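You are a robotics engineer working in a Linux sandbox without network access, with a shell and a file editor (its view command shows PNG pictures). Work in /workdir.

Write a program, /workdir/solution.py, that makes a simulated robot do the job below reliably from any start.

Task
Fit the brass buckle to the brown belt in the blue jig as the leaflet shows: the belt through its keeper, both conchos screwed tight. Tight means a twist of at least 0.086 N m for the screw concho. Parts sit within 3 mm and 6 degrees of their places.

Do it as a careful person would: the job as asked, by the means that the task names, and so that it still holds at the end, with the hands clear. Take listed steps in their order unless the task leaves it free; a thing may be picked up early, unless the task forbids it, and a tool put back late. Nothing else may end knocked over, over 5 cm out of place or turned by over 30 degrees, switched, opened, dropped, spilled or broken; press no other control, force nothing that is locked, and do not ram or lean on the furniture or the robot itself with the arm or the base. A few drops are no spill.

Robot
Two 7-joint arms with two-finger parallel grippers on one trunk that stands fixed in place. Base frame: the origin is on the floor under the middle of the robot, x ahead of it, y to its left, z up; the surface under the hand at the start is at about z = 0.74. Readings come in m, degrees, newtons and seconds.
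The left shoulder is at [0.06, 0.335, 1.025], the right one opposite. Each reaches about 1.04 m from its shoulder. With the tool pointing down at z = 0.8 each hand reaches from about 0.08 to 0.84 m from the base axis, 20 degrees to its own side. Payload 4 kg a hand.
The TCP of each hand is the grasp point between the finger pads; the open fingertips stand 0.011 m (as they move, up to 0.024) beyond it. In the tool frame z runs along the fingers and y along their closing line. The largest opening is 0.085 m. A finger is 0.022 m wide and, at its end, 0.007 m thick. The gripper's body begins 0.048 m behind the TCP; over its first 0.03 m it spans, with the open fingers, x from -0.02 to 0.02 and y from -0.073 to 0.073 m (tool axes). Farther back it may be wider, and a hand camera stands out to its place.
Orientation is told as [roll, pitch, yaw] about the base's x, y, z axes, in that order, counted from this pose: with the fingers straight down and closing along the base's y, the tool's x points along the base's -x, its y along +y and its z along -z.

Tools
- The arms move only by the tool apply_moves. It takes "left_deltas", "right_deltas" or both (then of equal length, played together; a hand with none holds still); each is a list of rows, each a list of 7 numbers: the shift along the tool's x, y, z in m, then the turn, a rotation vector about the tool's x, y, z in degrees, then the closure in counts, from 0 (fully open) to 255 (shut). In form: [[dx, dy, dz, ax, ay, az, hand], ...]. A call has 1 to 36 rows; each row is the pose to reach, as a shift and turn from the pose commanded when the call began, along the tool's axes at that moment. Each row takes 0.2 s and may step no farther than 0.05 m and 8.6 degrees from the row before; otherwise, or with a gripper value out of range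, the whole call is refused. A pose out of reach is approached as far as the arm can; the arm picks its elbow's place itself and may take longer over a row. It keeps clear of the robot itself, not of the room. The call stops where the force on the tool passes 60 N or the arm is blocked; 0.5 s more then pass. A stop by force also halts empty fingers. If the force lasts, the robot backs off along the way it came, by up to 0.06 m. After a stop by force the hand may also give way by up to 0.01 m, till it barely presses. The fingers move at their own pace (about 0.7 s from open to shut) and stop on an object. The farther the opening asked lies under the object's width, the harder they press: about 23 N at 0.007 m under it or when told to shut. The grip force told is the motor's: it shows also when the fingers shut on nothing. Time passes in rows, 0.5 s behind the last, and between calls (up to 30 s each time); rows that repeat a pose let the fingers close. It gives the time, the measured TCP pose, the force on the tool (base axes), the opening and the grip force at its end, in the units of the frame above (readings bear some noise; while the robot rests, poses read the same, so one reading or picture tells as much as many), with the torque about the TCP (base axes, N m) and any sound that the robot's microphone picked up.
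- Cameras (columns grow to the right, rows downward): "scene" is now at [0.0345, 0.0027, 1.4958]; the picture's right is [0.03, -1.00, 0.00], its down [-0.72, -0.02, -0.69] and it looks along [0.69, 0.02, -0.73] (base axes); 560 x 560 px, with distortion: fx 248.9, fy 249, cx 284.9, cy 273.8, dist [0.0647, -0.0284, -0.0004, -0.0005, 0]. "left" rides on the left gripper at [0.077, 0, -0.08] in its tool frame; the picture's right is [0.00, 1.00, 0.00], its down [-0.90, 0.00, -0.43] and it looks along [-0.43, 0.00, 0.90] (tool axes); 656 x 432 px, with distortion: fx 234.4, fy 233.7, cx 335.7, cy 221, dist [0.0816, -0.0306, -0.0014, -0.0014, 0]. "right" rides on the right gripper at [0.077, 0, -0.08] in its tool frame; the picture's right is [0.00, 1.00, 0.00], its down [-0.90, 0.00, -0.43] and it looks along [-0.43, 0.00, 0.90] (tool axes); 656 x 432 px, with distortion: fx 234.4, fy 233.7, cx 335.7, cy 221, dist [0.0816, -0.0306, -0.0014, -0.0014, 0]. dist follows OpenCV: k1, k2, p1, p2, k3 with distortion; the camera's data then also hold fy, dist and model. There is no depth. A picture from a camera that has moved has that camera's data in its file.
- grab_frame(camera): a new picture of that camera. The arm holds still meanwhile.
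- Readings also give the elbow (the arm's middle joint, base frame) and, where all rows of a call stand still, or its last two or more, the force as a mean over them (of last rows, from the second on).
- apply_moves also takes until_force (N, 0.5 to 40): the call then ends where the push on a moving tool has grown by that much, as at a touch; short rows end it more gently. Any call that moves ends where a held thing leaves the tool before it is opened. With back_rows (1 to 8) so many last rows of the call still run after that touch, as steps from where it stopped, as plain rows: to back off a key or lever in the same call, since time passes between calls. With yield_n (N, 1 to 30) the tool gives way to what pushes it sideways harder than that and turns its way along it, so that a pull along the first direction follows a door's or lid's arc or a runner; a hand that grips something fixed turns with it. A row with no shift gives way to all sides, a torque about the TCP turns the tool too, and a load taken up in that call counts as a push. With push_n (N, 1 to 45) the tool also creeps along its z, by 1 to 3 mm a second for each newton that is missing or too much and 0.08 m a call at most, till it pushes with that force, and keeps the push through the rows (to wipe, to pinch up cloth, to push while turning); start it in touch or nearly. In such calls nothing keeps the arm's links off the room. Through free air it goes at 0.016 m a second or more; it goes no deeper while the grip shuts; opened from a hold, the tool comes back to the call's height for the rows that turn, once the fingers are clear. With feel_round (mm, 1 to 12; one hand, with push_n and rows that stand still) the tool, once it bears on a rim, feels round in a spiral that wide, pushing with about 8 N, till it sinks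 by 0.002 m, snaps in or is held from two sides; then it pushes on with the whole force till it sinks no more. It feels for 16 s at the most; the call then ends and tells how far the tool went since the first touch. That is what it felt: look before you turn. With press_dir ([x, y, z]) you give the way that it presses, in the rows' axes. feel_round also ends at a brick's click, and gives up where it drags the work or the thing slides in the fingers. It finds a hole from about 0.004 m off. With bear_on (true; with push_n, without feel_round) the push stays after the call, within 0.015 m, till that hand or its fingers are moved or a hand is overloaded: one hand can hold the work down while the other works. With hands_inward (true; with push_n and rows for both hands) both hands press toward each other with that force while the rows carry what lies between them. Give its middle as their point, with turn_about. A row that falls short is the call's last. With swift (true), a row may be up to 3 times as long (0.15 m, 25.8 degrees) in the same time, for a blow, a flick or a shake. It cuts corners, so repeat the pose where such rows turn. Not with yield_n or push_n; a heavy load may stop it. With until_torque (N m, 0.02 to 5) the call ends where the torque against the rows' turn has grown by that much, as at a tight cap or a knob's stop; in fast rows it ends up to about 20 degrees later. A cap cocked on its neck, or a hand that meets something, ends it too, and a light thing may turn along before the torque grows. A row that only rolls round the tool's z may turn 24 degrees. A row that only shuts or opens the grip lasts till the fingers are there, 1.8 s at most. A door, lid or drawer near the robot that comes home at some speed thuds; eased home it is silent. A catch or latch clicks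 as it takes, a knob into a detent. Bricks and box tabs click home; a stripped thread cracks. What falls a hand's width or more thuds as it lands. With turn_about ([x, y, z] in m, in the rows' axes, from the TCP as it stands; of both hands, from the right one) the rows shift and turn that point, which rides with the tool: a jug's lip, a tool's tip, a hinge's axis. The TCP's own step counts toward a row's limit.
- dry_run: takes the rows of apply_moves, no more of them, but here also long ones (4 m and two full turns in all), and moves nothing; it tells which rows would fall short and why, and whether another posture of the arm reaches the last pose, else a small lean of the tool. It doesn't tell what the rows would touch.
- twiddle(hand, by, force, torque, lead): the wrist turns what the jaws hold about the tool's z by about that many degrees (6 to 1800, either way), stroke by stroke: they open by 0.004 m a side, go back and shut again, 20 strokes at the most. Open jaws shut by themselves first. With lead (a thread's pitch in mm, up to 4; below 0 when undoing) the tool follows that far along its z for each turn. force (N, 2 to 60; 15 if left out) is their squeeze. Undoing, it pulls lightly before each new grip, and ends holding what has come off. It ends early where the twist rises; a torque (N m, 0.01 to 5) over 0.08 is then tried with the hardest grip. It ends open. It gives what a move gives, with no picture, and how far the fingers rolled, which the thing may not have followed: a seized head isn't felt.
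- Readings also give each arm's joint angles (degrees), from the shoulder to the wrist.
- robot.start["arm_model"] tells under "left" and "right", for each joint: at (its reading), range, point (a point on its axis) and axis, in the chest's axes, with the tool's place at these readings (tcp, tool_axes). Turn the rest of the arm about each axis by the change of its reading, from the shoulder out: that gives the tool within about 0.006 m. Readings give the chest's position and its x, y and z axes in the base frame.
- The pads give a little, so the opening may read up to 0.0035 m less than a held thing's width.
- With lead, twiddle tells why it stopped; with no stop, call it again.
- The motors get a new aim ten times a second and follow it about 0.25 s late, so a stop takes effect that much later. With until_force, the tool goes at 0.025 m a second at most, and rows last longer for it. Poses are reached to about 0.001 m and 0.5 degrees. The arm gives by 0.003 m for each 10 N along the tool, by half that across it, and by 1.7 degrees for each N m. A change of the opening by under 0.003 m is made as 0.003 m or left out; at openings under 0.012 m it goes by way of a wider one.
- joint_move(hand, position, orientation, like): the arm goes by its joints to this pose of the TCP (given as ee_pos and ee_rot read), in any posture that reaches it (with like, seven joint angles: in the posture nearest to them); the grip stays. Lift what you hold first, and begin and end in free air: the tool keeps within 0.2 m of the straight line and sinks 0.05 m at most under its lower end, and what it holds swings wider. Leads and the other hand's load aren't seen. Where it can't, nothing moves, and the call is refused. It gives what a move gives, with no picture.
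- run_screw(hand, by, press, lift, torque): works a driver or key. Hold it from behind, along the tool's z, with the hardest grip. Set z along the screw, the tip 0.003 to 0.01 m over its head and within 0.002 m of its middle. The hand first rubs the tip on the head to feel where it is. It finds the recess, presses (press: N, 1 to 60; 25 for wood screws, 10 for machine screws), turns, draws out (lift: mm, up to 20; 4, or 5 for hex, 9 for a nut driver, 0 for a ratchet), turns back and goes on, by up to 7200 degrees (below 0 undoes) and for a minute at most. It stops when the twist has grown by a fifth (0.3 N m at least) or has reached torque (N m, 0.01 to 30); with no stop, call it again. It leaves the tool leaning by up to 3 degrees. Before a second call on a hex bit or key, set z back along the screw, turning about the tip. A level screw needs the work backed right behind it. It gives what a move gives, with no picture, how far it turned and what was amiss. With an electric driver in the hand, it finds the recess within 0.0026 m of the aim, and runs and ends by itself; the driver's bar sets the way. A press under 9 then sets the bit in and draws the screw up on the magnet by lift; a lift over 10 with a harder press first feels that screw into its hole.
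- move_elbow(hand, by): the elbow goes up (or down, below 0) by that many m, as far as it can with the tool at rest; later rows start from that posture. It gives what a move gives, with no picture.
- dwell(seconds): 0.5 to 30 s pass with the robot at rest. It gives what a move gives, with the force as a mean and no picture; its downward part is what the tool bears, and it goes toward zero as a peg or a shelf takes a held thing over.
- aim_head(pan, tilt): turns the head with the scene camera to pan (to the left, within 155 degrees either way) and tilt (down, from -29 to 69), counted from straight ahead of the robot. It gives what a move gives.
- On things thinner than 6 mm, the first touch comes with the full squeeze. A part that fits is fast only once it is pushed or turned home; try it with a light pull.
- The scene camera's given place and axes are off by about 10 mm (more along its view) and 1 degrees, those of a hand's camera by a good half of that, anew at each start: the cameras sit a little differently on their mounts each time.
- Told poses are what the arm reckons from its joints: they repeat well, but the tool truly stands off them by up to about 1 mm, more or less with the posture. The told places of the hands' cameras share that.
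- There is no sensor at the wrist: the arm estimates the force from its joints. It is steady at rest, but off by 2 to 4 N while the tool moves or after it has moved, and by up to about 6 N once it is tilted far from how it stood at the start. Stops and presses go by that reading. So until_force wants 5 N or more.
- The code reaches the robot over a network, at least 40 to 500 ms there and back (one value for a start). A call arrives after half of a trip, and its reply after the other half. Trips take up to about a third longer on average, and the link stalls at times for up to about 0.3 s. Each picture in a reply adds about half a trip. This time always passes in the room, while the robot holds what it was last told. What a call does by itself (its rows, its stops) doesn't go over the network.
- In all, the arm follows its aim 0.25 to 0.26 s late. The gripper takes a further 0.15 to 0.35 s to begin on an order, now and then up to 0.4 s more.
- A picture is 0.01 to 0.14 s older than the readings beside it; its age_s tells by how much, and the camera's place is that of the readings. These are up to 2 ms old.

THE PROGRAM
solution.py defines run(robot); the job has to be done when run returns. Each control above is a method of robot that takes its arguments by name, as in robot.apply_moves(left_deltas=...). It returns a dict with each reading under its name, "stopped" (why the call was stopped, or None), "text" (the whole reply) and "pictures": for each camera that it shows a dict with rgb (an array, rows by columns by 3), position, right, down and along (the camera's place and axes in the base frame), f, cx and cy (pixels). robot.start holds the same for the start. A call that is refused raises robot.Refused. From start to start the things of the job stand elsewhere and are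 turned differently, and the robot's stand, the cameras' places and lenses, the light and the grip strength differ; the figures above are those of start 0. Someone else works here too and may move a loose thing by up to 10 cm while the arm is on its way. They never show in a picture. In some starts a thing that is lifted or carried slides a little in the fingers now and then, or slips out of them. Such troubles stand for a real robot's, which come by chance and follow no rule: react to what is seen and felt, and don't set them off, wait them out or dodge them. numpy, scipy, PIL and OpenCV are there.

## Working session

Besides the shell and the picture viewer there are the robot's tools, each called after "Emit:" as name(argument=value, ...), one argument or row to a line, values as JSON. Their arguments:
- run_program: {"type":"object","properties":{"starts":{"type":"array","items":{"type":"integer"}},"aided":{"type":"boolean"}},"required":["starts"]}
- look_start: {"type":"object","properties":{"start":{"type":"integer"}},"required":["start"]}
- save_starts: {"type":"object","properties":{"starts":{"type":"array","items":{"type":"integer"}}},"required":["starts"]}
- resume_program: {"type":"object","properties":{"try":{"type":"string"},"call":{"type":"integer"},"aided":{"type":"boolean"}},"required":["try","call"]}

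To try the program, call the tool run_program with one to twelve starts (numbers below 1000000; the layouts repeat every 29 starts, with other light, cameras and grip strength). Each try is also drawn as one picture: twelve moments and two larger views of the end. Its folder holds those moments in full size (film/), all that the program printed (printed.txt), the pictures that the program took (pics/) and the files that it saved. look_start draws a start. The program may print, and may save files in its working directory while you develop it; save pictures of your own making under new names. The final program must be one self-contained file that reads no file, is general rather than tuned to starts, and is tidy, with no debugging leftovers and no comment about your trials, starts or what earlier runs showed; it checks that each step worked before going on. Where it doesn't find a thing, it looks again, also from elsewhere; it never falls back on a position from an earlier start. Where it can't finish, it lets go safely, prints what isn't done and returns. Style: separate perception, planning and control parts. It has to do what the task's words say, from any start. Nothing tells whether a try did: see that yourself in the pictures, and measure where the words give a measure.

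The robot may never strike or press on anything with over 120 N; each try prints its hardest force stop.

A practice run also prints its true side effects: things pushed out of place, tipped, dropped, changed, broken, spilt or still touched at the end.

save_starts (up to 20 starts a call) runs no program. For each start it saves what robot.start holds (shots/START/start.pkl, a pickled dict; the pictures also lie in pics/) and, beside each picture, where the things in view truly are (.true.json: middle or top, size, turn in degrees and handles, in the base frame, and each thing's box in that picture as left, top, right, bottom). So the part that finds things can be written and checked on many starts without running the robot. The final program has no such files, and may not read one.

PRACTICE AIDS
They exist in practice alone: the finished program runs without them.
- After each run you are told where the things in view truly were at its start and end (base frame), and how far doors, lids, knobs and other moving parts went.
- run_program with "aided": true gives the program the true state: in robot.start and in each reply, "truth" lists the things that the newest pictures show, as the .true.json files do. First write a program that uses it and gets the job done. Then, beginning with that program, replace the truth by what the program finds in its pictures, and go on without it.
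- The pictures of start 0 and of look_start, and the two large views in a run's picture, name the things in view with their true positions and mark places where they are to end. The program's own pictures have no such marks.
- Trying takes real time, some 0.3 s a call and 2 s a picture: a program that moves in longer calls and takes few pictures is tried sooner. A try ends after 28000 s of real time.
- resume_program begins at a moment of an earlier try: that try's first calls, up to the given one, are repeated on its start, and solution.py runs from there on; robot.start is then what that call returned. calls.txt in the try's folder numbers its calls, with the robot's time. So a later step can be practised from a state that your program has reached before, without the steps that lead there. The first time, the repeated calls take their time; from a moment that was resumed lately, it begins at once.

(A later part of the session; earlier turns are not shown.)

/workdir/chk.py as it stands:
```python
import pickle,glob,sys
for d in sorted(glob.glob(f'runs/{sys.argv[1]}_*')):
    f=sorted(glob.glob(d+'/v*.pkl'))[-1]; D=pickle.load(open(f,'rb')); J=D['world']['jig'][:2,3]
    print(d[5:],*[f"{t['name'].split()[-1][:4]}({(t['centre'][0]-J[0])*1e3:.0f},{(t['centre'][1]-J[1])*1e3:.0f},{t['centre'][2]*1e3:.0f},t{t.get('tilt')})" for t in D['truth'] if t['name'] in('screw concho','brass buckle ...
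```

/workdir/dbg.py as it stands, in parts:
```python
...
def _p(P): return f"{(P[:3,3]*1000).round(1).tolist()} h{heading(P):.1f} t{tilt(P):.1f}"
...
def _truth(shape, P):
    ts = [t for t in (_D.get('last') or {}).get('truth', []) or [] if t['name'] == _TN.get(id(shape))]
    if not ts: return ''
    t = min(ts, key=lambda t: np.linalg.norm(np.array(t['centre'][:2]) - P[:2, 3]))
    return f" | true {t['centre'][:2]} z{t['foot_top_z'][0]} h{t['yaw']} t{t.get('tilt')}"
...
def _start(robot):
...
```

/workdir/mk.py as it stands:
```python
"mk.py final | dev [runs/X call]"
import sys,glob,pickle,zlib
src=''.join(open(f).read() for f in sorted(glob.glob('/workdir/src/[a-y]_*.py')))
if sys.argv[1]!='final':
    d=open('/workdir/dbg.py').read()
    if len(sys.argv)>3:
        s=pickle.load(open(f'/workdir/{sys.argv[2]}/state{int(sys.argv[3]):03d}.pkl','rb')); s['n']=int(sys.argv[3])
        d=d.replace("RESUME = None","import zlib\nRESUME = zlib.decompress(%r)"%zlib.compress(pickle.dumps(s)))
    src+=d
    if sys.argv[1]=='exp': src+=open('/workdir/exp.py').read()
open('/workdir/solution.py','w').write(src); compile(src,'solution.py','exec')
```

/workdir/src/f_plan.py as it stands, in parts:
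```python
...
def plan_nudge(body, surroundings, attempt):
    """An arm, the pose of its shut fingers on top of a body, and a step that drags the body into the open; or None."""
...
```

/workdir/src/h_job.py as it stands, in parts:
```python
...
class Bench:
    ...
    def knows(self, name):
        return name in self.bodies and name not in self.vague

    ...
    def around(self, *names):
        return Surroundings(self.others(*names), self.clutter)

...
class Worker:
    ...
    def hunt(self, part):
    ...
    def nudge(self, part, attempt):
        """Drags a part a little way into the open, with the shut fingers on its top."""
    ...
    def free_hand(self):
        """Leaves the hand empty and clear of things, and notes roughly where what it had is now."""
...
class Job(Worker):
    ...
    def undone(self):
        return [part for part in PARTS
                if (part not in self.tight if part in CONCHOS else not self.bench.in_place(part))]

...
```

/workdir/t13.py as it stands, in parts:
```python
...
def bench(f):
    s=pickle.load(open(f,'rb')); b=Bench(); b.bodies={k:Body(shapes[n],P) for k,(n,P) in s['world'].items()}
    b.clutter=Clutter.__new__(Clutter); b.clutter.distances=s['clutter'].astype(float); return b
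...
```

```bash
cd /workdir && tail -n +301 src/h_job.py
```

```text
        arm.travel(within_reach(arm.side, goal @ inverse(arm.load.pose)), self.bench.around())

    def line_up(self, goal):
        """Brings the held part to a pose in the jig's frame, measuring both in one picture till they agree."""
        arm, bench, name = self.arm, self.bench, self.held.name
        for _ in range(5):
            view = arm.look()
            if not self.measure_load(view):
                raise Trouble(f"the {name} is not between the fingers as it should be")
            if not bench.measure("jig", view, [arm.carried]):
                raise Trouble("the jig is not where it should be in the picture")
            wanted = Body(arm.load.shape, bench.jig @ goal)
            miss = np.linalg.norm(arm.carried.corners - wanted.corners, axis=1).max()
            tool = wanted.pose @ inverse(arm.carried.pose) @ arm.aim
            if offset(tool, within_reach(arm.side, tool))[0] > 3 * MM:
                raise Trouble(f"the {name} has turned too far in the fingers")
            if miss > 0.5 * MM:
                arm.move(tool)
            if miss < 2 * MM:
                return
        raise Trouble(f"the {name} could not be lined up")

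    def touch_down(self, way):
        """Lowers the held part by a way, or till it rests; gives how far short of that it stopped."""
        return self.arm.feel(shift(z=-way) @ self.arm.aim, 6, beyond=4.5 * MM)

    def feel_over(self, goal, beside, rim):
        """Brings the held part over a goal in the jig; on the way it feels how deep it sits between the fingers.

        For that it is set down by a step beside the goal, where it comes to rest at the height of a rim."""
        arm, bench = self.arm, self.bench
        resting = shift(*beside, rim - goal[2, 3]) @ goal
        self.carry(bench.jig @ shift(z=19 * MM) @ resting)
        self.line_up(shift(z=6 * MM) @ resting)
        over = self.touch_down(arm.carried.pose[2, 3] - bench.jig[2, 3] - rim)
        if abs(over) > 4.2 * MM:
            raise Trouble(f"the {self.held.name} did not touch down where it should")
        felt = self.seated = inverse(arm.pose) @ shift(z=-over) @ arm.carried.pose
        arm.rise(4 * MM)
        self.line_up(shift(z=rim + 3.5 * MM - goal[2, 3]) @ goal)
        arm.load.pose = felt

    def sink(self, height, slips):
        """Lowers the held part to a height in the jig; where it lands on a rim, it is tried at slips (mm) beside."""
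        arm, jig, above = self.arm, self.bench.jig, self.arm.aim
        for slip in [None, *slips]:
            if slip is not None:
                arm.move(pose(jig[:3, :2] @ slip * MM) @ above)
            if -3 * MM < self.touch_down(arm.carried.pose[2, 3] - jig[2, 3] - height) < 1.6 * MM:
                return
        raise Trouble(f"the {self.held.name} did not go down into its place")

    def release(self, spare=SPARES[-1] + 2 * MM):
        self.bench.note(self.held.name, self.arm.carried, sure=False)
        self.held = None
        self.arm.let_go(spare)

    def slide_belt(self, way):
        arm = self.arm
        if arm.feel(self.bench.jig @ way @ inverse(arm.load.pose), 8, stride=3 * MM) > 2 * MM:
            raise Trouble("the belt caught on its way")

    def belt_along(self):
        """Where the held belt is along the jig."""
        return (inverse(self.bench.jig) @ self.arm.carried.pose)[0, 3]

    def lay_down(self, hold):
        """Lays the held part on the table; a threaded belt is drawn out of the keeper first."""
        arm = self.arm
        if self.held is THE_BELT and self.bench.threaded(arm.carried.pose):
            for way in THE_BELT.track[::-1]:
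                if way[0, 3] > self.belt_along():
                    self.slide_belt(way)
        self.carry(shift(z=hold.drop + 30 * MM) @ hold.way[-1])
        self.touch_down(headroom(hand_bodies(arm.pose, arm.opening, arm.load)))
        self.release()
        arm.rise(25 * MM)

    def free_hand(self):
        """Leaves the hand empty and clear of things, and notes roughly where what it had is now."""
        arm, bench = self.arm, self.bench
        if self.held:
            self.link.call("dwell", seconds=1)
        if self.held and arm.holds_something():
            grip = Grip(inverse(arm.load.pose), arm.opening, 0.0)
            hold = plan_laying(self.held, arm.side, grip, bench.jig, bench.around())
            try:
                if hold is None:
                    raise Trouble(f"there is no room to lay the {self.held.name} down")
                self.lay_down(hold)
            except Trouble as trouble:
                print(trouble)
                if self.held and arm.holds_something():
                    self.touch_down(headroom([arm.carried]))
        if self.held:
            self.release()
        elif arm.jaw == SHUT:
            arm.let_go()
        with suppress(Shortfall):
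            arm.rise(30 * MM)


# ============================================================== the job: the leaflet's steps

# The rounds of screwing: how far the concho is turned, and the twist (N m) asked of it then; 0.086 counts as tight.
ROUNDS = ((360 * RUN / THREAD + 30, 0.12), (400, 0.11), (400, 0.1))
TURNING_SPARE = 9 * MM      # by how much the fingers open between strokes
MOST_STEPS, MOST_SETBACKS = 120, 24


class Job(Worker):
    """Works through the leaflet, and makes good what goes wrong."""

    def __init__(self, robot):
        super().__init__(robot)
        self.tries = Counter()          # how often each hold has been tried
        self.setbacks = Counter()       # how often a step for each part has gone wrong
        self.at_work = None             # the part that the present step is for
        self.tight = set()
        self.troubled = False           # the hand may not be free
        self.in_doubt = False           # what lies in the jig may have been moved

    def move_on(self, part, direct=True):
        """Takes a part and puts it into the jig or, where no one hold does that, lays it down so that one will."""
        bench = self.bench
        transfer = plan_transfer(part, bench[part.name].pose, direct and bench.lies_true(part), bench.jig,
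                                 bench.around(part.name), self.tries)
        if transfer is None:
            self.nudge(part, self.setbacks[part])
            raise Trouble(f"the {part.name} could not be taken as it lay")
        self.tries[transfer.pick.kind] += 1
        self.pick(part, transfer.pick, transfer.final)
        if not transfer.final:
            return self.lay_down(transfer.put)
        put = {THE_BUCKLE: self.lay_buckle, THE_KEEPER: self.lay_keeper, THE_BELT: self.thread_belt}
        put.get(part, self.set_concho)(inverse(bench.jig) @ transfer.put.way[-1])
        self.release()
        self.arm.rise(35 * MM)
        view = self.arm.look()
        bench.measure("jig", view)
        if not bench.check(part, view):
            raise Trouble(f"the {part.name} is not seen to lie right in the jig")
        self.in_doubt = part is THE_BELT

    def lay_buckle(self, nest):
        self.carry(self.bench.jig @ shift(z=22 * MM) @ nest)
        self.line_up(shift(z=9 * MM) @ nest)
        self.sink(nest[2, 3], [(-1.2, 0), (1.2, 0), (0, 1.2), (0, -1.2)])
        self.line_up(shift(z=0.5 * MM) @ nest)

    def lay_keeper(self, slot):
        self.feel_over(slot, (9 * MM, 0), BED)
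        self.sink(slot[2, 3], [(x, 0) for x in (-0.9, 0.9, -1.8, 1.8)] + [(0, 1.5), (0, -1.5)])

    def thread_belt(self, home):
        """Slides the belt through the keeper till its tip meets the buckle's heel."""
        arm, bench, (entry, *ways, _) = self.arm, self.bench, THE_BELT.track
        if not bench.threaded(arm.carried.pose):
            self.carry(bench.jig @ shift(z=16 * MM) @ entry)
            self.line_up(entry)
        for way in ways:
            if way[0, 3] < self.belt_along():
                self.slide_belt(way)
                self.line_up(way)
        arm.feel(bench.jig @ home @ inverse(arm.load.pose), 6, beyond=4.5 * MM)

    def set_concho(self, spun):
        """Stands the held concho in its hole."""
        bench = self.bench
        seat = pose(apply(inverse(bench.jig), bench.hole(self.held)), spun[:3, :3])
        self.feel_over(seat, (0, 8 * MM), SEAT + STEM)
        self.sink(SEAT + RUN, [*circle(1.3, sides=6), *circle(2.6, sides=8)])

    def straddle(self, concho, grip):
        """Lowers the open fingers round a concho and feels the belt; gives the concho's frame for the lowest hold.

        The head's rim is so low that pads which stand higher ride up on it as they shut."""
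        arm, bench = self.arm, self.bench
        arm.set_jaw(grip.width + TURNING_SPARE)
        arm.travel(shift(z=22 * MM) @ pose(bench.hole(concho)) @ grip.tool, bench.around(), low=True)
        bench.measure("jig", arm.look())
        deep = shift(z=-4 * MM) @ pose(bench.hole(concho))
        arm.move(shift(z=22 * MM) @ deep @ grip.tool)
        rest = arm.feel(deep @ grip.tool, 12, stride=3 * MM)
        if rest > 5 * MM:
            raise Trouble(f"the fingers met something on the way to the {concho.name}")
        return shift(z=rest + 1.1 * MM) @ deep

    def turn_tight(self, concho):
        """Swings the leaning hand round the concho's axis, stroke by stroke, till the wrist feels it tight."""
        bench, name = self.bench, concho.name
        plan = plan_screwing(concho, bench.hole(concho), self.arm.side, bench.around(name), self.tries)
        if plan is None:
            raise Trouble(f"the {name} cannot be reached to turn it")
        self.tries[concho, plan.side, plan.grip] += 1
        arm, spare = self.use(plan.side), plan.grip.width + TURNING_SPARE
        seat = self.straddle(concho, Grip(plan.swung(0), plan.grip.width, 0.0))
        swings = np.linspace(-plan.stroke / 2, plan.stroke / 2, int(np.ceil(plan.stroke / 7.5)) + 1)
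        stroke = [seat @ plan.swung(angle) for angle in swings]
        for due, twist in ROUNDS:
            arm.move(stroke[0])
            for _ in np.arange(0, due, plan.stroke):
                arm.play(stroke + stroke[::-1], [SHUT] * len(stroke) + [spare] * len(stroke))
            arm.move(seat @ plan.swung(-10))
            if arm.twiddle(20, twist):
                self.tight.add(concho)
                bench.note(name, Body(CONCHO, pose(bench.hole(concho))))
                return arm.rise(25 * MM)
        bench.vague.add(name)
        raise Trouble(f"the {name} does not get tight")

    # ---------------------------------------------------------- the whole

    def recover(self):
        self.free_hand()
        self.troubled = False

    def review(self):
        """Looks whether the buckle, the keeper and the belt still lie where they were put."""
        bench = self.bench
        laid = [part for part in PARTS if part not in CONCHOS and bench.in_place(part)]
        if laid:
            view = self.view_of(apply(bench.jig, (-0.01, 0, 0.025)))
            bench.measure("jig", view)
            for part in laid:
                bench.check(part, view)
        self.in_doubt = False

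    def undone(self):
        return [part for part in PARTS
                if (part not in self.tight if part in CONCHOS else not self.bench.in_place(part))]

    def next_step(self):
        bench = self.bench
        if self.troubled:
            return self.recover
        if bench.clutter is None:
            return self.survey
        if not self.undone():
            return None
        part = self.undone()[0]
        if part in CONCHOS:
            part = min(self.undone(), key=lambda concho: self.setbacks[concho] // 3)
        self.at_work = part
        if part is not THE_BUCKLE and part is not THE_KEEPER and not bench.knows("holder"):
            return self.find_holder
        if not bench.knows(part.name):
            return partial(self.hunt, part)
        in_the_way = not bench.in_place(part) and gap(bench[part.name], bench["jig"]) < 5 * MM
        if self.in_doubt and not in_the_way and not self.tight:
            return self.review
        if part in (THE_BUCKLE, THE_KEEPER) and "belt" in bench.bodies and bench.threaded(bench["belt"].pose):
            return partial(self.move_on, THE_BELT, direct=False)
        return partial(self.turn_tight if bench.in_place(part) else self.move_on, part)

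    def attempt(self, step):
        try:
            step()
        except Trouble as trouble:
            print(trouble)
            self.setbacks[self.at_work] += 1
            self.troubled = self.in_doubt = True

    def run(self):
        for _ in range(MOST_STEPS):
            step = self.next_step()
            if step is None or sum(self.setbacks.values()) == MOST_SETBACKS:
                break
            self.attempt(step)
        self.attempt(self.free_hand)
        self.attempt(self.review)
        for arm in self.arms.values():
            self.attempt(partial(arm.park, self.bench.around()))
        for part in self.undone():
            print(f"Not done: the {part.name} is not {'screwed tight' if part in CONCHOS else 'in its place'}.")
        if not self.undone():
            print("The job is done.")


def run(robot):
    Job(robot).run()
```

Emit:
run_program(
  starts=[64,74,77,87],
  aided=true,
)

```text
start 64: the program ran to its end; ended at 611 s after 208 calls; force stops 0; side effects: none; picture: runs/044_start64/film.png
truly, at the start (base frame, m): brass buckle middle [0.582, 0.287, 0.744], turned -28.0 degrees; belt keeper middle [0.714, 0.263, 0.747], turned 82.0 degrees; drilled belt strap middle [0.637, 0.077, 0.773], turned -73.0 degrees; screw concho middle [0.755, -0.164, 0.758], turned -90.0 degrees; screw concho middle [0.755, -0.216, 0.758], turned -90.0 degrees; brass buckle prong middle [0.543, 0.308, 0.751], turned to -0.0 degrees (shut 0.0, open 75.0); thumb nut middle [0.655, 0.525, 0.747], turned -90.0 degrees
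truly, at the end (base frame, m): brass buckle middle [0.755, 0.102, 0.765], turned -90.0 degrees; belt keeper middle [0.755, 0.012, 0.769], turned -90.0 degrees; drilled belt strap middle [0.755, 0.021, 0.797], turned -89.0 degrees; screw concho middle [0.755, 0.092, 0.77], turned 38.0 degrees; screw concho middle [0.755, 0.048, 0.77], turned 1.0 degrees; thumb nut middle [0.655, 0.525, 0.747], turned -90.0 degrees; thumb nut middle [0.655, 0.6, 0.747], turned -90.0 degrees; stop pin middle [0.73, 0.595, 0.761], turned -90.0 degrees
truly, parts that move: brass buckle prong turns from 0 (shut) to 75 (open) degrees: -0 at the start, -0 to -0 on the way, -0 at the end
The job is done.

start 74: the program ran to its end; ended at 803 s after 263 calls; force stops 0; side effects: none; picture: runs/044_start74/film.png
truly, at the start (base frame, m): brass buckle middle [0.668, 0.402, 0.744], turned 62.0 degrees; belt keeper middle [0.737, 0.253, 0.747], turned 3.0 degrees; drilled belt strap middle [0.588, 0.023, 0.773], turned -112.0 degrees; screw concho middle [0.705, -0.164, 0.758], turned -90.0 degrees; screw concho middle [0.705, -0.216, 0.758], turned -90.0 degrees; brass buckle prong middle [0.648, 0.362, 0.751], turned to -0.0 degrees (shut 0.0, open 75.0)
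truly, at the end (base frame, m): brass buckle middle [0.705, 0.102, 0.765], turned -90.0 degrees; belt keeper middle [0.705, 0.012, 0.769], turned -90.0 degrees; drilled belt strap middle [0.705, 0.02, 0.797], turned -90.0 degrees; screw concho middle [0.705, 0.092, 0.77], turned 31.0 degrees; screw concho middle [0.705, 0.048, 0.77], turned -142.0 degrees; thumb nut middle [0.605, 0.525, 0.747], turned -90.0 degrees; thumb nut middle [0.605, 0.6, 0.747], turned -90.0 degrees; stop pin middle [0.68, 0.595, 0.761], turned -90.0 degrees; drive punch middle [0.77, 0.545, 0.782], turned -90.0 degrees; drive punch middle [0.77, 0.581, 0.782], turned -90.0 degrees; drive punch middle [0.77, 0.509, 0.782], turned -90.0 degrees; drive punch middle [0.77, 0.617, 0.782], turned -90.0 degrees; drive punch middle [0.77, 0.473, 0.782], turned -90.0 degrees
truly, parts that move: brass buckle prong turns from 0 (shut) to 75 (open) degrees: -0 at the start, -0 to -0 on the way, -0 at the end
!!! TROUBLE at 36: stopped in row 5 (left hand): the held thing left the tool; the commanded pose is now the measured one
!!! TROUBLE at 175: stopped in row 4 (right hand): the held thing left the tool; the commanded pose is now the measured one
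The job is done.

start 77: the program ran to its end; ended at 790 s after 263 calls; force stops 0; side effects: none; picture: runs/044_start77/film.png
truly, at the start (base frame, m): brass buckle middle [0.69, 0.305, 0.744], turned 77.0 degrees; belt keeper middle [0.569, 0.106, 0.747], turned -12.0 degrees; drilled belt strap middle [0.602, -0.083, 0.773], turned -97.0 degrees; screw concho middle [0.755, -0.214, 0.758], turned -90.0 degrees; screw concho middle [0.755, -0.266, 0.758], turned -90.0 degrees; brass buckle prong middle [0.68, 0.262, 0.751], turned to -0.0 degrees (shut 0.0, open 75.0); thumb nut middle [0.655, 0.475, 0.747], turned -90.0 degrees
truly, at the end (base frame, m): brass buckle middle [0.755, 0.052, 0.765], turned -90.0 degrees; belt keeper middle [0.755, -0.038, 0.769], turned 90.0 degrees; drilled belt strap middle [0.755, -0.03, 0.797], turned -90.0 degrees; screw concho middle [0.755, 0.042, 0.77], turned -123.0 degrees; thumb nut middle [0.655, 0.55, 0.747], turned -90.0 degrees; thumb nut middle [0.655, 0.475, 0.747], turned -90.0 degrees
truly, parts that move: brass buckle prong turns from 0 (shut) to 75 (open) degrees: -0 at the start, -0 to -0 on the way, -0 at the end
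!!! TROUBLE at 125: stopped in row 5 (right hand): the held thing left the tool; the commanded pose is now the measured one
The job is done.

start 87: the program ran to its end; ended at 620 s after 205 calls; force stops 0; side effects: none; picture: runs/044_start87/film.png
truly, at the start (base frame, m): brass buckle middle [0.561, 0.2, 0.744], turned -167.0 degrees; belt keeper middle [0.662, 0.275, 0.747], turned 11.0 degrees; drilled belt strap middle [0.511, -0.033, 0.773], turned -110.0 degrees; screw concho middle [0.705, -0.214, 0.758], turned -90.0 degrees; screw concho middle [0.705, -0.266, 0.758], turned -90.0 degrees; brass buckle prong middle [0.604, 0.21, 0.751], turned to -0.0 degrees (shut 0.0, open 75.0); thumb nut middle [0.605, 0.475, 0.747], turned -90.0 degrees; drive punch middle [0.77, 0.423, 0.782], turned -90.0 degrees; drive punch middle [0.77, 0.459, 0.782], turned -90.0 degrees; thumb nut middle [0.605, 0.55, 0.747], turned -90.0 degrees; stop pin middle [0.68, 0.545, 0.761], turned -90.0 degrees; drive punch middle [0.77, 0.495, 0.782], turned -90.0 degrees
truly, at the end (base frame, m): brass buckle middle [0.705, 0.052, 0.765], turned -90.0 degrees; belt keeper middle [0.705, -0.038, 0.769], turned -90.0 degrees; drilled belt strap middle [0.706, -0.029, 0.797], turned -90.0 degrees; screw concho middle [0.705, 0.042, 0.77], turned 37.0 degrees; screw concho middle [0.705, -0.002, 0.77], turned -14.0 degrees; thumb nut middle [0.605, 0.55, 0.747], turned -90.0 degrees; thumb nut middle [0.605, 0.475, 0.747], turned -90.0 degrees; stop pin middle [0.68, 0.545, 0.761], turned -90.0 degrees; drive punch middle [0.77, 0.567, 0.782], turned -90.0 degrees; drive punch middle [0.77, 0.531, 0.782], turned -90.0 degrees; drive punch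 middle [0.77, 0.495, 0.782], turned -90.0 degrees; drive punch middle [0.77, 0.459, 0.782], turned -90.0 degrees; drive punch middle [0.77, 0.423, 0.782], turned -90.0 degrees
truly, parts that move: brass buckle prong turns from 0 (shut) to 75 (open) degrees: -0 at the start, -0 to -0 on the way, -0 at the end
The job is done.
```

```bash
cd /workdir && python3 chk.py 044; for s in 64 74 77 87; do echo == $s; grep -n -B1 "short" runs/044_start$s/log.txt | grep -A1 "feel_over\|sink" | grep short | tr -d '\n' | sed 's/[0-9]*:  *short//g'; echo; done; cat sm.sh lg.sh
```

```text
044_start64 buck(0,51,765,t0) keep(0,-39,769,t0) stra(0,-30,797,t0) conc(0,41,770,t0) conc(0,-3,770,t0)
044_start74 buck(1,52,765,t0) keep(1,-38,769,t0) stra(1,-30,797,t0) conc(1,42,770,t0) conc(1,-2,770,t0)
044_start77 buck(0,52,765,t0) keep(0,-38,769,t0) stra(0,-30,797,t0) conc(0,42,770,t0) conc(0,-2,770,t0)
044_start87 buck(1,51,765,t0) keep(1,-39,769,t0) stra(2,-30,797,t0) conc(1,41,770,t0) conc(1,-3,770,t0)
== 64
 0. 0. -0. -0. -0. -0. -0.1
== 74
 0. -0. 0. -0. -0. -0. 1.4
== 77
 -0. -0. 0. -0. -0. -1. 0.1
== 87
 -0. -0. 0. -1. -0. -0. -0.2
#!/bin/bash
# sm.sh run... : summary
for r in "$@"; do for d in runs/${r}_*; do echo "== $d"; grep -E "TROUBLE|SLID|FAIL|plan |STEP|short -?[1-9]|Error|Not done|job is done|twiddle" $d/log.txt | sed -E 's/^#([0-9]+).*o[0-9.]+\/[0-9]+/#\1/; s/, /,/g; s/^ +//' | cut -c1-${W:-150}; done; done
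#!/bin/bash
# lg.sh run from to : compact log
awk -v a=${2:-0} -v b=${3:-9999} '/^#[0-9]+/{n=substr($1,2)+0} n>=a&&n<=b' $(ls -d runs/$1* | head -1)/log.txt | sed -E 's/lay_buckle\.|lay_keeper\.|thread_belt\.|screw_in\.|fetch\.|survey\.//g; s/ j\[[^]]*\]//; s/, /,/g' | grep -v -E "LOOK${X:-|set_jaw}" | cut -c1-${W:-170}
```

```bash
cd /workdir && for s in 64 74 77 87; do echo == $s; awk '/^#[0-9]+ /{w=$4} /short/{ if (w ~ /feel_over|sink/) printf "%s:%s  ", w, $2}' runs/044_start$s/log.txt | sed 's/move_on\.//g; s/\.touch_down\.feel//g; s/\.move//g; s/attempt\.//g'; echo; done; W=170 ./lg.sh 044_start87 95 135
```

```text
== 64
lay_buckle.sink:0.3  lay_keeper.feel_over:0.2  lay_keeper.sink:-0.5  set_concho.feel_over:-0.4  set_concho.sink:-0.5  set_concho.feel_over:-0.9  set_concho.sink:-0.1  
== 74
lay_buckle.sink:0.0  lay_keeper.feel_over:-0.3  lay_keeper.sink:0.3  set_concho.feel_over:-0.1  set_concho.sink:-0.2  set_concho.feel_over:-0.8  set_concho.sink:1.4  
== 77
lay_buckle.sink:-0.2  lay_keeper.feel_over:-0.3  lay_keeper.sink:0.5  set_concho.feel_over:-0.4  set_concho.sink:-0.5  set_concho.feel_over:-1.4  set_concho.sink:0.1  
== 87
lay_buckle.sink:-0.3  lay_keeper.feel_over:-0.1  lay_keeper.sink:0.2  set_concho.feel_over:-1.2  set_concho.sink:-0.4  set_concho.feel_over:-0.8  set_concho.sink:-0.2  
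#95 234s r move_on.slide_belt.feel [704.2,-192.8,819.9] [0.6,34.7,-89.5] F[-0.3,1.2,-2.3] o32.1/39
     short 0.0
     held belt m0.91 [704.2,-121.1,768.6] h-89.7 t2.2 d[-0.1,-0.3,0.1] | true [0.704,-0.12] z0.765 h-90.0 t2
     fit  jig m0.95 c0.92 [704.3,1.8,739.6] h-89.8 t0.2 moved 0.2/0.1
#97 236s r move_on.line_up.move [705.0,-192.0,820.6] [0.0,34.6,-89.8] F[0.0,0.6,-2.6] o32.1/39
#98 239s r move_on.slide_belt.feel [704.3,-169.1,815.1] [0.4,36.2,-90.0] F[1.3,1.7,-0.9] o32.1/39
     short -0.6
     held belt m0.93 [704.7,-96.0,765.2] h-90.1 t0.7 d[-0.4,0.2,0.1] | true [0.705,-0.096] z0.764 h-90.0 t1
     fit  jig m0.98 c0.91 [704.2,1.7,739.7] h-89.8 t0.2 moved 0.1/0.0
#100 241s r move_on.line_up.move [705.2,-170.0,816.8] [-0.2,36.0,-89.8] F[1.5,1.9,-0.5] o32.1/39
#101 246s r move_on.slide_belt.feel [704.3,-112.9,813.4] [0.3,36.4,-89.7] F[2.4,1.3,0.8] o32.1/38
     short -0.3
     held belt m0.97 [704.1,-39.7,764.5] h-89.7 t0.3 d[-0.3,-0.3,0.4] | true [0.704,-0.04] z0.764 h-90.0 t0
     fit  jig m0.95 c0.87 [704.4,1.5,739.9] h-89.8 t0.1 moved 0.4/0.1
#103 248s r move_on.line_up.move [705.1,-114.1,813.2] [0.1,36.5,-90.1] F[1.0,0.3,0.4] o32.1/39
#104 252s r move_on.feel [704.5,-102.3,812.8] [0.1,36.5,-90.2] F[1.1,-1.3,-1.0] o32.1/39 stopped in row 17 (right hand): force
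     short 0.6
#106 256s r move_on.rise.move [704.1,-102.0,848.4] [0.2,36.4,-90.1] F[0.1,1.7,-0.1] o41.6/0
     fit  jig m0.95 c0.83 [704.4,1.3,740.2] h-89.8 t0.1 moved 0.3/0.0
     fit  belt m0.95 c0.93 [704.5,-28.7,764.2] h-89.9 t0.1 moved 0.5/0.2 | true [0.705,-0.029] z0.764 h-90.0 t0
=== STEP after call 107: review
#109 262s r review.view_of.travel [626.4,-29.8,877.3] [-0.2,19.9,-152.1] F[1.4,0.1,-2.1] o60.8/0
     fit  jig m0.98 c0.84 [704.4,1.4,740.0] h-89.8 t0.0 moved 0.2/0.1
     fit  buckle m0.85 c0.81 [704.5,53.1,760.0] h-89.9 t0.0 moved 0.2/0.2 | true [0.705,0.052] z0.76 h-90.0 t0
     fit  keeper m0.87 c0.92 [704.7,-37.4,760.9] h-89.9 t0.1 moved 0.6/0.9 | true [0.705,-0.038] z0.761 h-90.0 t0
     fit  belt m0.97 c0.93 [704.6,-28.6,763.9] h-89.8 t0.2 moved 0.1/0.2 | true [0.705,-0.029] z0.764 h-90.0 t0
=== STEP after call 110: move_on first concho
     plan first concho FINAL[r f0 p10 r-0 w22/40 c0.1 d0 [704.4,-213.5,755.8] h0.4 t0.1][r f30 p10 r0 w22/40 c0.3 d0 [704.3,43.4,771.0] h30.2 t0.0] 0s
#112 269s r move_on.pick.travel [703.5,-213.7,804.9] [-0.1,9.9,-179.3] F[2.1,0.5,1.9] o40.5/0
     fit  holder m0.90 c0.84 [704.6,-239.5,739.8] h90.3 t0.4 moved 0.2/0.4
     fit  concho m0.94 c0.96 [704.6,-213.2,755.7] h0.3 t0.3 moved 0.3/0.0 | true [0.705,-0.214] z0.749 h-90.0 t0
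     again [704.6,-213.2,755.7] h0.3 t0.3 | true [0.705,-0.214] z0.749 h-90.0 t0
#114 271s r move_on.pick.move [703.0,-212.9,805.3] [0.3,10.5,-179.8] F[2.3,0.5,0.6] o40.7/0
#115 274s r move_on.pick.feel [702.6,-213.1,780.8] [0.3,10.4,-179.8] F[-0.1,3.0,0.2] o40.7/0
     short -1.1
#117 277s r move_on.set_concho.feel_over.carry.move [703.1,-212.9,798.3] [0.3,10.5,-179.8] F[1.0,2.6,0.5] o22.0/39
#118 282s r move_on.set_concho.feel_over.carry.travel [711.0,42.4,821.3] [0.0,10.4,-150.1] F[0.7,1.6,0.0] o22.0/39
     held concho m0.88 [712.1,43.3,794.8] h29.9 t0.1 d[-0.1,0.0,-0.1] | true [0.713,0.042] z0.788 h-60.0 t1
     fit  jig m0.95 c0.85 [704.5,0.9,740.1] h-89.8 t0.2 moved 0.5/0.1
#120 285s r move_on.set_concho.feel_over.line_up.move [711.4,41.9,807.3] [0.0,10.4,-149.7] F[0.8,0.4,1.0] o22.0/38
     held concho m0.89 [712.1,42.7,780.6] h30.3 t0.2 d[-0.5,0.1,-0.4] | true [0.713,0.042] z0.774 h-60.0 t1
     fit  jig m0.93 c0.87 [704.4,0.9,740.1] h-89.8 t0.1 moved 0.1/0.0
#122 287s r move_on.set_concho.feel_over.line_up.move [711.4,41.9,807.5] [0.0,10.4,-149.6] F[0.9,0.4,1.0] o22.0/38
#123 290s r move_on.set_concho.feel_over.touch_down.feel [712.0,42.4,800.6] [0.0,10.5,-149.7] F[-0.4,0.2,5.7] o22.0/39
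#124 291s r move_on.set_concho.feel_over.touch_down.feel.move [711.4,41.4,801.0] [0.0,10.4,-149.7] F[0.8,0.8,2.0] o22.0/39
     short -1.2
#125 293s r move_on.set_concho.feel_over.rise.move [711.9,41.8,805.0] [0.0,10.4,-149.6] F[-0.9,2.1,1.2] o22.0/39
     held concho m1.00 [713.4,42.9,779.3] h30.3 t0.3 d[0.8,0.4,-0.1] | true [0.714,0.042] z0.772 h-60.0 t1
     fit  jig m0.95 c0.86 [704.3,0.9,740.0] h-89.9 t0.1 moved 0.1/0.0
#127 295s r move_on.set_concho.feel_over.line_up.move [702.7,41.1,804.7] [-0.3,11.0,-149.7] F[0.0,0.4,-0.2] o22.0/38
     held concho m0.88 [704.4,42.5,779.1] h30.4 t0.6 d[0.9,0.3,0.1] | true [0.705,0.042] z0.771 h-60.0 t1
     fit  jig m0.94 c0.86 [704.5,0.8,740.2] h-89.8 t0.1 moved 0.3/0.1
#129 297s r move_on.set_concho.feel_over.line_up.move [702.7,41.8,803.1] [0.2,10.7,-150.1] F[0.3,1.2,-0.2] o22.0/39
#130 301s r move_on.set_concho.sink.touch_down.feel [702.4,42.0,796.7] [-0.1,10.8,-150.2] F[2.0,-0.7,0.6] o22.0/39 stopped in row 12 (right hand): force
     short -0.4
#132 304s r move_on.rise.move [702.2,42.2,831.9] [-0.1,10.8,-150.1] F[1.8,-1.3,0.0] o31.6/0
     fit  jig m0.92 c0.86 [704.4,0.9,740.2] h-89.8 t0.2 moved 0.2/0.1
     fit  concho m0.97 c0.98 [704.1,43.2,771.2] h29.4 t0.0 moved 1.0/0.4 | true [0.705,0.042] z0.763 h-60.0 t0
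=== STEP after call 133: turn_tight first concho
     plan screwing ('right',18,30,100)
#134 307s r turn_tight.straddle.travel [702.2,41.0,817.3] [0.0,17.8,-150.1] F[-0.4,1.1,0.9] o31.6/0
     fit  jig m0.92 c0.87 [704.6,1.2,739.9] h-89.9 t0.2 moved 0.5/0.0
```

```bash
cd /workdir && grep -E "STEP|TROUBLE" runs/043_start64/log.txt | sed -n 1,22p | cut -c1-140; cat exp.py; python3 mk.py dev runs/043_start64 82 && echo built
```

```text
=== STEP after call 0: survey
=== STEP after call 26: hunt buckle
=== STEP after call 36: move_on buckle
!!! TROUBLE at 45: stopped in row 8 (left hand): the held thing left the tool; the commanded pose is now the measured one
=== STEP after call 45: recover
=== STEP after call 48: hunt buckle
=== STEP after call 59: review
=== STEP after call 59: move_on buckle
!!! TROUBLE at 68: stopped in row 13 (left hand): the held thing left the tool; the commanded pose is now the measured one
=== STEP after call 68: recover
=== STEP after call 71: hunt buckle
=== STEP after call 82: move_on buckle
!!! TROUBLE at 82: the buckle cannot be taken as it lies
=== STEP after call 82: recover
=== STEP after call 83: hunt buckle
=== STEP after call 93: move_on buckle
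!!! TROUBLE at 93: the buckle cannot be taken as it lies
=== STEP after call 93: recover
=== STEP after call 94: hunt buckle
=== STEP after call 104: move_on buckle
!!! TROUBLE at 104: the buckle cannot be taken as it lies
=== STEP after call 104: recover

def run(robot):
    job = _start(robot); bench = job.bench; concho = CONCHOS[0]
    try:
      for side in ('right', 'left'):
        arm = job.use(side); spare = 31 * MM
        for gi, facing in ((0, 0), (2, 0), (5, 0), (2, 80 if side == 'right' else -80)):
            grip = concho.grips[gi]
            def hand(z): return shift(z=z * MM) @ pose(bench.hole(concho)) @ turn("z", facing) @ grip.tool
            arm.set_jaw(spare); arm.travel(hand(22), bench.around(), low=True); bench.measure("jig", arm.look()); out = []
            arm.move(hand(0)); arm.move(hand(0))
            for z in (-1, -2, -3, -4, -5, -6, -7, -8):
                r = arm.link.call("apply_moves", **{side + '_deltas': [[*(arm.aim[2, :3] * -MM).tolist(), 0, 0, 0, round(255 * (1 - 31 / 85))]] * 3})
                out.append(f"{(arm.pose[2,3]-hand(0)[2,3])*1e3:.1f}/{arm._reading('ft_force')[2]:.0f}")
            _print(side, CONCHO_PITCHES[gi], facing, f'jig {bench.jig[2,3]*1e3:.1f}', *out)
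            arm.aim = arm.pose
            with suppress(Trouble): arm.rise(0.02)
    except Exception: _print(traceback.format_exc()[-600:])
    arm.rise(0.03); v = arm.look()
built
```

Emit:
resume_program(
  try="043_start64",
  call=82,
  aided=true,
)

```text
start 64: the program ran to its end; ended at 808 s after 210 calls; force stops 0; side effects: none; picture: runs/045_start64/film.png
truly, at the start (base frame, m): brass buckle middle [0.582, 0.287, 0.744], turned -28.0 degrees; belt keeper middle [0.714, 0.263, 0.747], turned 82.0 degrees; drilled belt strap middle [0.637, 0.077, 0.773], turned -73.0 degrees; screw concho middle [0.755, -0.164, 0.758], turned -90.0 degrees; screw concho middle [0.755, -0.216, 0.758], turned -90.0 degrees; brass buckle prong middle [0.543, 0.308, 0.751], turned to -0.0 degrees (shut 0.0, open 75.0); thumb nut middle [0.655, 0.525, 0.747], turned -90.0 degrees
truly, at the end (base frame, m): brass buckle middle [0.755, 0.101, 0.765], turned -89.0 degrees; belt keeper middle [0.755, 0.012, 0.769], turned -91.0 degrees; drilled belt strap middle [0.755, 0.019, 0.797], turned -90.0 degrees; screw concho middle [0.755, 0.091, 0.77], turned 35.0 degrees; screw concho middle [0.755, 0.047, 0.77], turned 32.0 degrees; thumb nut middle [0.655, 0.525, 0.747], turned -90.0 degrees; thumb nut middle [0.655, 0.6, 0.747], turned -90.0 degrees; stop pin middle [0.73, 0.595, 0.761], turned -90.0 degrees
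truly, parts that move: brass buckle prong turns from 0 (shut) to 75 (open) degrees: -0 at the start, -0 to -0 on the way, -0 at the end
The job is done.
```

```bash
cd /workdir; W=220 ./lg.sh 045_start64 82 112 | head -40
```

```text
#83 218s l recover.free_hand.rise.move [630.6,312.2,943.3] [-0.1,20.2,164.0] F[-0.9,-0.4,-1.6] o60.8/0
=== STEP after call 83: hunt buckle
#84 221s l hunt.sight.view_of.travel [604.1,171.8,866.2] [0.0,20.1,163.6] F[1.4,1.1,-0.8] o60.8/0
     search buckle 0.88 [689.4,147.5,740.0] h-86.6 t0.0;
     fit  buckle m0.72 c0.97 [689.8,147.7,740.6] h-86.3 t0.1 moved 0.8/0.4 | true [0.689,0.147] z0.74 h-86.0 t0
     FAIL buckle m0.24 c0.50 [689.3,149.4,739.8] h93.7 t0.0 moved 1.6/0.3 | true [0.689,0.147] z0.74 h-86.0 t0
     leads [(0.03,[688.0,151.0])]
#86 225s l hunt.sight.views_round.view_of.travel [596.2,176.3,916.5] [0.2,19.8,164.1] F[0.8,-1.1,-1.0] o60.8/0
#88 227s l hunt.sight.views_round.view_of.travel [549.0,44.4,912.9] [0.0,20.2,164.0] F[1.7,0.7,-0.7] o60.8/0
#90 230s l hunt.sight.views_round.view_of.travel [528.7,196.5,890.6] [0.0,19.9,164.0] F[-0.2,-0.8,0.1] o60.8/0
#92 233s l hunt.sight.views_round.view_of.travel [625.6,314.1,913.7] [0.0,19.8,164.0] F[-0.5,-1.5,-0.3] o60.8/0
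     fit  buckle m0.83 c0.97 [690.2,147.1,739.9] h-85.8 t0.4 moved 0.3/0.4 | true [0.689,0.147] z0.74 h-86.0 t0
     fit  buckle m0.83 c0.97 [690.2,147.1,739.9] h-85.8 t0.4 moved 0.4/1.9 | true [0.689,0.147] z0.74 h-86.0 t0
     fit  buckle m0.81 c0.97 [690.2,147.1,739.8] h-85.8 t0.4 moved 0.7/1.9 | true [0.689,0.147] z0.74 h-86.0 t0
     fit  buckle m0.80 c0.97 [690.2,147.2,739.8] h-85.9 t0.2 moved 0.8/4.2 | true [0.689,0.147] z0.74 h-86.0 t0
     fit  buckle m0.83 c0.97 [690.2,147.1,739.9] h-85.8 t0.4 moved 0.6/1.8 | true [0.689,0.147] z0.74 h-86.0 t0
=== STEP after call 93: move_on buckle
     plan buckle STAGE[l f4 p0 r0 w49/67 c0.0 d0 [690.2,147.2,740.0] h-85.8 t0.0][l f30 p0 r0 w49/67 c0.2 d0 [570.1,9.9,740.0] h-60.0 t0.0] 1s
#95 252s l move_on.pick.travel [687.5,190.0,782.5] [-0.2,0.2,-175.8] F[1.0,0.4,0.2] o67.5/0
     fit  buckle m0.85 c0.97 [688.9,146.4,739.6] h-85.6 t0.1 moved 1.6/0.3 | true [0.689,0.147] z0.74 h-86.0 t0
     again [688.9,146.4,740.0] h-85.6 t0.1 | true [0.689,0.147] z0.74 h-86.0 t0
#97 254s l move_on.pick.move [685.7,189.7,782.9] [-0.2,0.2,-175.8] F[1.9,-0.1,-0.6] o67.5/0
#98 256s l move_on.pick.feel [685.5,189.7,765.2] [0.2,-0.1,-175.5] F[0.8,0.1,-0.3] o67.5/0
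     short 0.0
#100 260s l move_on.lay_down.carry.move [685.5,189.4,782.9] [0.1,-0.1,-175.5] F[0.5,0.2,-3.6] o50.0/37
     held buckle m0.80 [689.6,146.4,757.6] h-85.5 t0.2 d[0.7,-0.1,-0.2] | true [0.69,0.146] z0.758 h-86.0 t0
#102 265s l move_on.lay_down.carry.travel [548.7,46.4,795.8] [0.1,0.0,-149.7] F[2.3,0.5,-1.6] o50.0/37
#103 272s l move_on.lay_down.touch_down.feel [548.9,46.3,765.6] [0.1,0.0,-149.7] F[1.2,-0.1,1.4] o50.0/36 stopped in row 34 (left hand): force
     short 0.5
#105 276s l move_on.lay_down.rise.move [548.7,46.1,791.0] [0.2,0.0,-149.7] F[0.6,-0.4,-2.7] o59.1/0
=== STEP after call 105: hunt buckle
#106 280s l hunt.sight.view_of.travel [496.2,56.5,866.1] [-0.1,20.1,148.0] F[1.8,-0.1,-2.0] o59.1/0
     search buckle 0.89 [572.0,9.6,740.0] h-60.0 t0.0;
     fit  buckle m0.82 c0.98 [571.9,9.5,740.1] h-60.0 t0.0 moved 0.1/0.1 | true [0.571,0.01] z0.74 h-60.0 t0
     FAIL buckle m0.27 c0.50 [571.4,10.5,738.1] h120.1 t0.1 moved 2.0/0.1 | true [0.571,0.01] z0.74 h-60.0 t0
=== STEP after call 107: review
=== STEP after call 107: move_on buckle
     plan buckle FINAL[l f-60 p12 r0 w46/64 c0.2 d0 [572.0,9.5,740.0] h-60.0 t0.0][l f-90 p12 r0 w46/64 c1.0 d0 [755.3,101.9,760.0] h-90.0 t0.0] 0s
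#109 286s l move_on.pick.travel [552.4,41.9,785.3] [0.1,12.0,119.7] F[1.2,0.2,-0.5] o64.5/0
     fit  buckle m0.82 c0.97 [571.5,9.8,739.6] h-60.1 t0.1 moved 0.7/0.1 | true [0.571,0.01] z0.74 h-60.0 t0
```

```bash
cd /workdir && cat > exp.py <<'EOF'

def run(robot):
    job = _start(robot); bench = job.bench
    try:
        part = job.undone()[0]
        for attempt in range(2):
            if not bench.knows(part.name): job.hunt(part)
            _print('before', _p(bench[part.name].pose), _truth(part.shape, bench[part.name].pose))
            plan = plan_nudge(bench[part.name], bench.around(part.name), attempt); _print('step', plan[2].round(3))
            job.nudge(part, attempt); job.free_hand()
            job.hunt(part)
            _print('after', _p(bench[part.name].pose), _truth(part.shape, bench[part.name].pose))
    except Exception: _print(traceback.format_exc()[-600:])
EOF
python3 mk.py exp runs/043_start64 82 && echo built
```

```text
built
```

Emit:
resume_program(
  try="043_start64",
  call=82,
  aided=true,
)

```text
start 64: the program ran to its end; ended at 329 s after 46 calls; force stops 0; side effects: none; picture: runs/046_start64/film.png
truly, at the start (base frame, m): brass buckle middle [0.582, 0.287, 0.744], turned -28.0 degrees; belt keeper middle [0.714, 0.263, 0.747], turned 82.0 degrees; drilled belt strap middle [0.637, 0.077, 0.773], turned -73.0 degrees; screw concho middle [0.755, -0.164, 0.758], turned -90.0 degrees; screw concho middle [0.755, -0.216, 0.758], turned -90.0 degrees; brass buckle prong middle [0.543, 0.308, 0.751], turned to -0.0 degrees (shut 0.0, open 75.0); thumb nut middle [0.655, 0.525, 0.747], turned -90.0 degrees
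truly, at the end (base frame, m): brass buckle middle [0.653, 0.212, 0.744], turned -87.0 degrees; belt keeper middle [0.714, 0.263, 0.747], turned 82.0 degrees; drilled belt strap middle [0.637, 0.077, 0.773], turned -73.0 degrees; screw concho middle [0.755, -0.164, 0.758], turned -90.0 degrees; screw concho middle [0.755, -0.216, 0.758], turned -90.0 degrees; brass buckle prong middle [0.651, 0.256, 0.751], turned to -0.0 degrees (shut 0.0, open 75.0); thumb nut middle [0.655, 0.525, 0.747], turned -90.0 degrees; thumb nut middle [0.655, 0.6, 0.747], turned -90.0 degrees; drive punch middle [0.82, 0.473, 0.782], turned -90.0 degrees; drive punch middle [0.82, 0.509, 0.782], turned -90.0 degrees; stop pin middle [0.73, 0.595, 0.761], turned -90.0 degrees; drive punch middle [0.82, 0.545, 0.782], turned -90.0 degrees; drive punch middle [0.82, 0.581, 0.782], turned -90.0 degrees; drive punch middle [0.82, 0.617, 0.782], turned -90.0 degrees
truly, parts that move: brass buckle prong turns from 0 (shut) to 75 (open) degrees: -0 at the start, -0 to -0 on the way, -0 at the end
before [690.1, 147.1, 740.0] h-85.8 t0.0  | true [0.689, 0.147] z0.74 h-86.0 t0
step [-0.022  0.039]
after [672.4, 179.4, 740.0] h-86.8 t0.0  | true [0.672, 0.18] z0.74 h-86.0 t0
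before [672.4, 179.4, 740.0] h-86.8 t0.0  | true [0.672, 0.18] z0.74 h-86.0 t0
step [-0.022  0.039]
after [654.1, 211.3, 740.0] h-87.1 t0.0  | true [0.653, 0.212] z0.74 h-87.0 t0
```

```bash
cd /workdir && W=170 ./lg.sh 046_start64 93 103 | head -20; python3 mk.py exp runs/043_start74 202 && echo built; grep -E "STEP|TROUBLE" runs/043_start74/log.txt | sed -n 12,32p | cut -c1-120
```

```text
#94 249s l nudge.travel [689.2,147.5,781.4] [0.0,-0.4,163.8] F[0.9,-1.3,1.3] o0.0/30
#95 254s l nudge.feel [689.9,147.4,767.8] [-0.2,0.0,163.8] F[1.0,0.1,0.1] o0.0/30 stopped in row 20 (left hand): force
     short 0.5
#96 258s l nudge.move [667.9,185.7,768.0] [-0.1,0.2,163.8] F[2.8,-2.7,2.1] o0.0/27
#97 260s l nudge.rise.move [667.5,186.3,791.4] [-0.2,0.0,163.8] F[-0.2,0.2,-2.0] o0.0/30
#99 263s l free_hand.rise.move [667.8,186.4,821.3] [-0.2,0.0,163.8] F[0.9,0.7,-2.3] o10.0/0
#101 268s l hunt.sight.view_of.travel [604.8,172.3,866.6] [0.2,20.0,163.9] F[0.9,0.6,-1.1] o60.8/0
     search buckle 0.88 [672.4,179.5,740.0] h-86.7 t0.0;
     FAIL buckle m0.51 c0.97 [672.2,180.0,740.0] h-86.4 t0.1 moved 0.5/0.3 | true [0.672,0.18] z0.74 h-86.0 t0
     FAIL buckle m0.14 c0.50 [672.3,181.9,740.3] h96.4 t0.0 moved 2.1/3.1 | true [0.672,0.18] z0.74 h-86.0 t0
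     leads [(0.07,[671.0,182.0])]
#103 272s l hunt.sight.views_round.view_of.travel [578.6,204.3,916.3] [0.1,20.2,166.2] F[1.3,0.5,-0.9] o60.8/0
built
=== STEP after call 68: recover
=== STEP after call 71: hunt keeper
=== STEP after call 74: review
=== STEP after call 76: move_on keeper
=== STEP after call 98: find_holder
=== STEP after call 101: hunt belt
=== STEP after call 103: move_on belt
=== STEP after call 129: review
=== STEP after call 132: move_on first concho
!!! TROUBLE at 140: stopped in row 11 (right hand): the held thing left the tool; the commanded pose is now the measured
=== STEP after call 140: recover
=== STEP after call 143: hunt first concho
=== STEP after call 154: review
=== STEP after call 156: move_on first concho
=== STEP after call 167: hunt first concho
=== STEP after call 178: move_on first concho
=== STEP after call 191: hunt first concho
=== STEP after call 202: move_on first concho
!!! TROUBLE at 259: the first concho did not go down into its place
=== STEP after call 259: recover
=== STEP after call 267: hunt first concho
```

```bash
cd /workdir && python3 mk.py exp runs/043_start74 156 && echo built
```

```text
built
```

Emit:
resume_program(
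  try="043_start74",
  call=156,
  aided=true,
)

```text
start 74: the program ran to its end; ended at 470 s after 38 calls; force stops 0; side effects: none; picture: runs/047_start74/film.png
truly, at the start (base frame, m): brass buckle middle [0.668, 0.402, 0.744], turned 62.0 degrees; belt keeper middle [0.737, 0.253, 0.747], turned 3.0 degrees; drilled belt strap middle [0.588, 0.023, 0.773], turned -112.0 degrees; screw concho middle [0.705, -0.164, 0.758], turned -90.0 degrees; screw concho middle [0.705, -0.216, 0.758], turned -90.0 degrees; brass buckle prong middle [0.648, 0.362, 0.751], turned to -0.0 degrees (shut 0.0, open 75.0)
truly, at the end (base frame, m): brass buckle middle [0.705, 0.102, 0.764], turned -90.0 degrees; belt keeper middle [0.705, 0.012, 0.769], turned -90.0 degrees; drilled belt strap middle [0.705, 0.021, 0.797], turned -90.0 degrees; screw concho middle [0.619, -0.079, 0.749], turned -55.0 degrees; screw concho middle [0.705, -0.216, 0.758], turned -90.0 degrees; brass buckle prong middle [0.705, 0.147, 0.771], turned to -0.0 degrees (shut 0.0, open 75.0); thumb nut middle [0.605, 0.525, 0.747], turned -90.0 degrees; thumb nut middle [0.605, 0.6, 0.747], turned -90.0 degrees; stop pin middle [0.68, 0.595, 0.761], turned -90.0 degrees; drive punch middle [0.77, 0.545, 0.782], turned -90.0 degrees; drive punch middle [0.77, 0.581, 0.782], turned -90.0 degrees; drive punch middle [0.77, 0.509, 0.782], turned -90.0 degrees; drive punch middle [0.77, 0.617, 0.782], turned -90.0 degrees; drive punch middle [0.77, 0.473, 0.782], turned -90.0 degrees; buckle leaflet middle [0.933, -0.026, 0.873], turned -84.0 degrees
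truly, parts that move: brass buckle prong turns from 0 (shut) to 75 (open) degrees: -0 at the start, -0 to -0 on the way, -0 at the end
before [616.1, -79.0, 751.0] h-5.8 t180.0 
step [-0.045  0.   ]
after [619.7, -78.6, 751.0] h-0.9 t180.0  | true [0.619, -0.079] z0.74 h-57.0 t180
before [619.7, -78.6, 751.0] h-0.9 t180.0  | true [0.619, -0.079] z0.74 h-57.0 t180
step [-0.039  0.022]
after [619.7, -78.6, 751.0] h-103.8 t180.0  | true [0.619, -0.079] z0.74 h-55.0 t180
```

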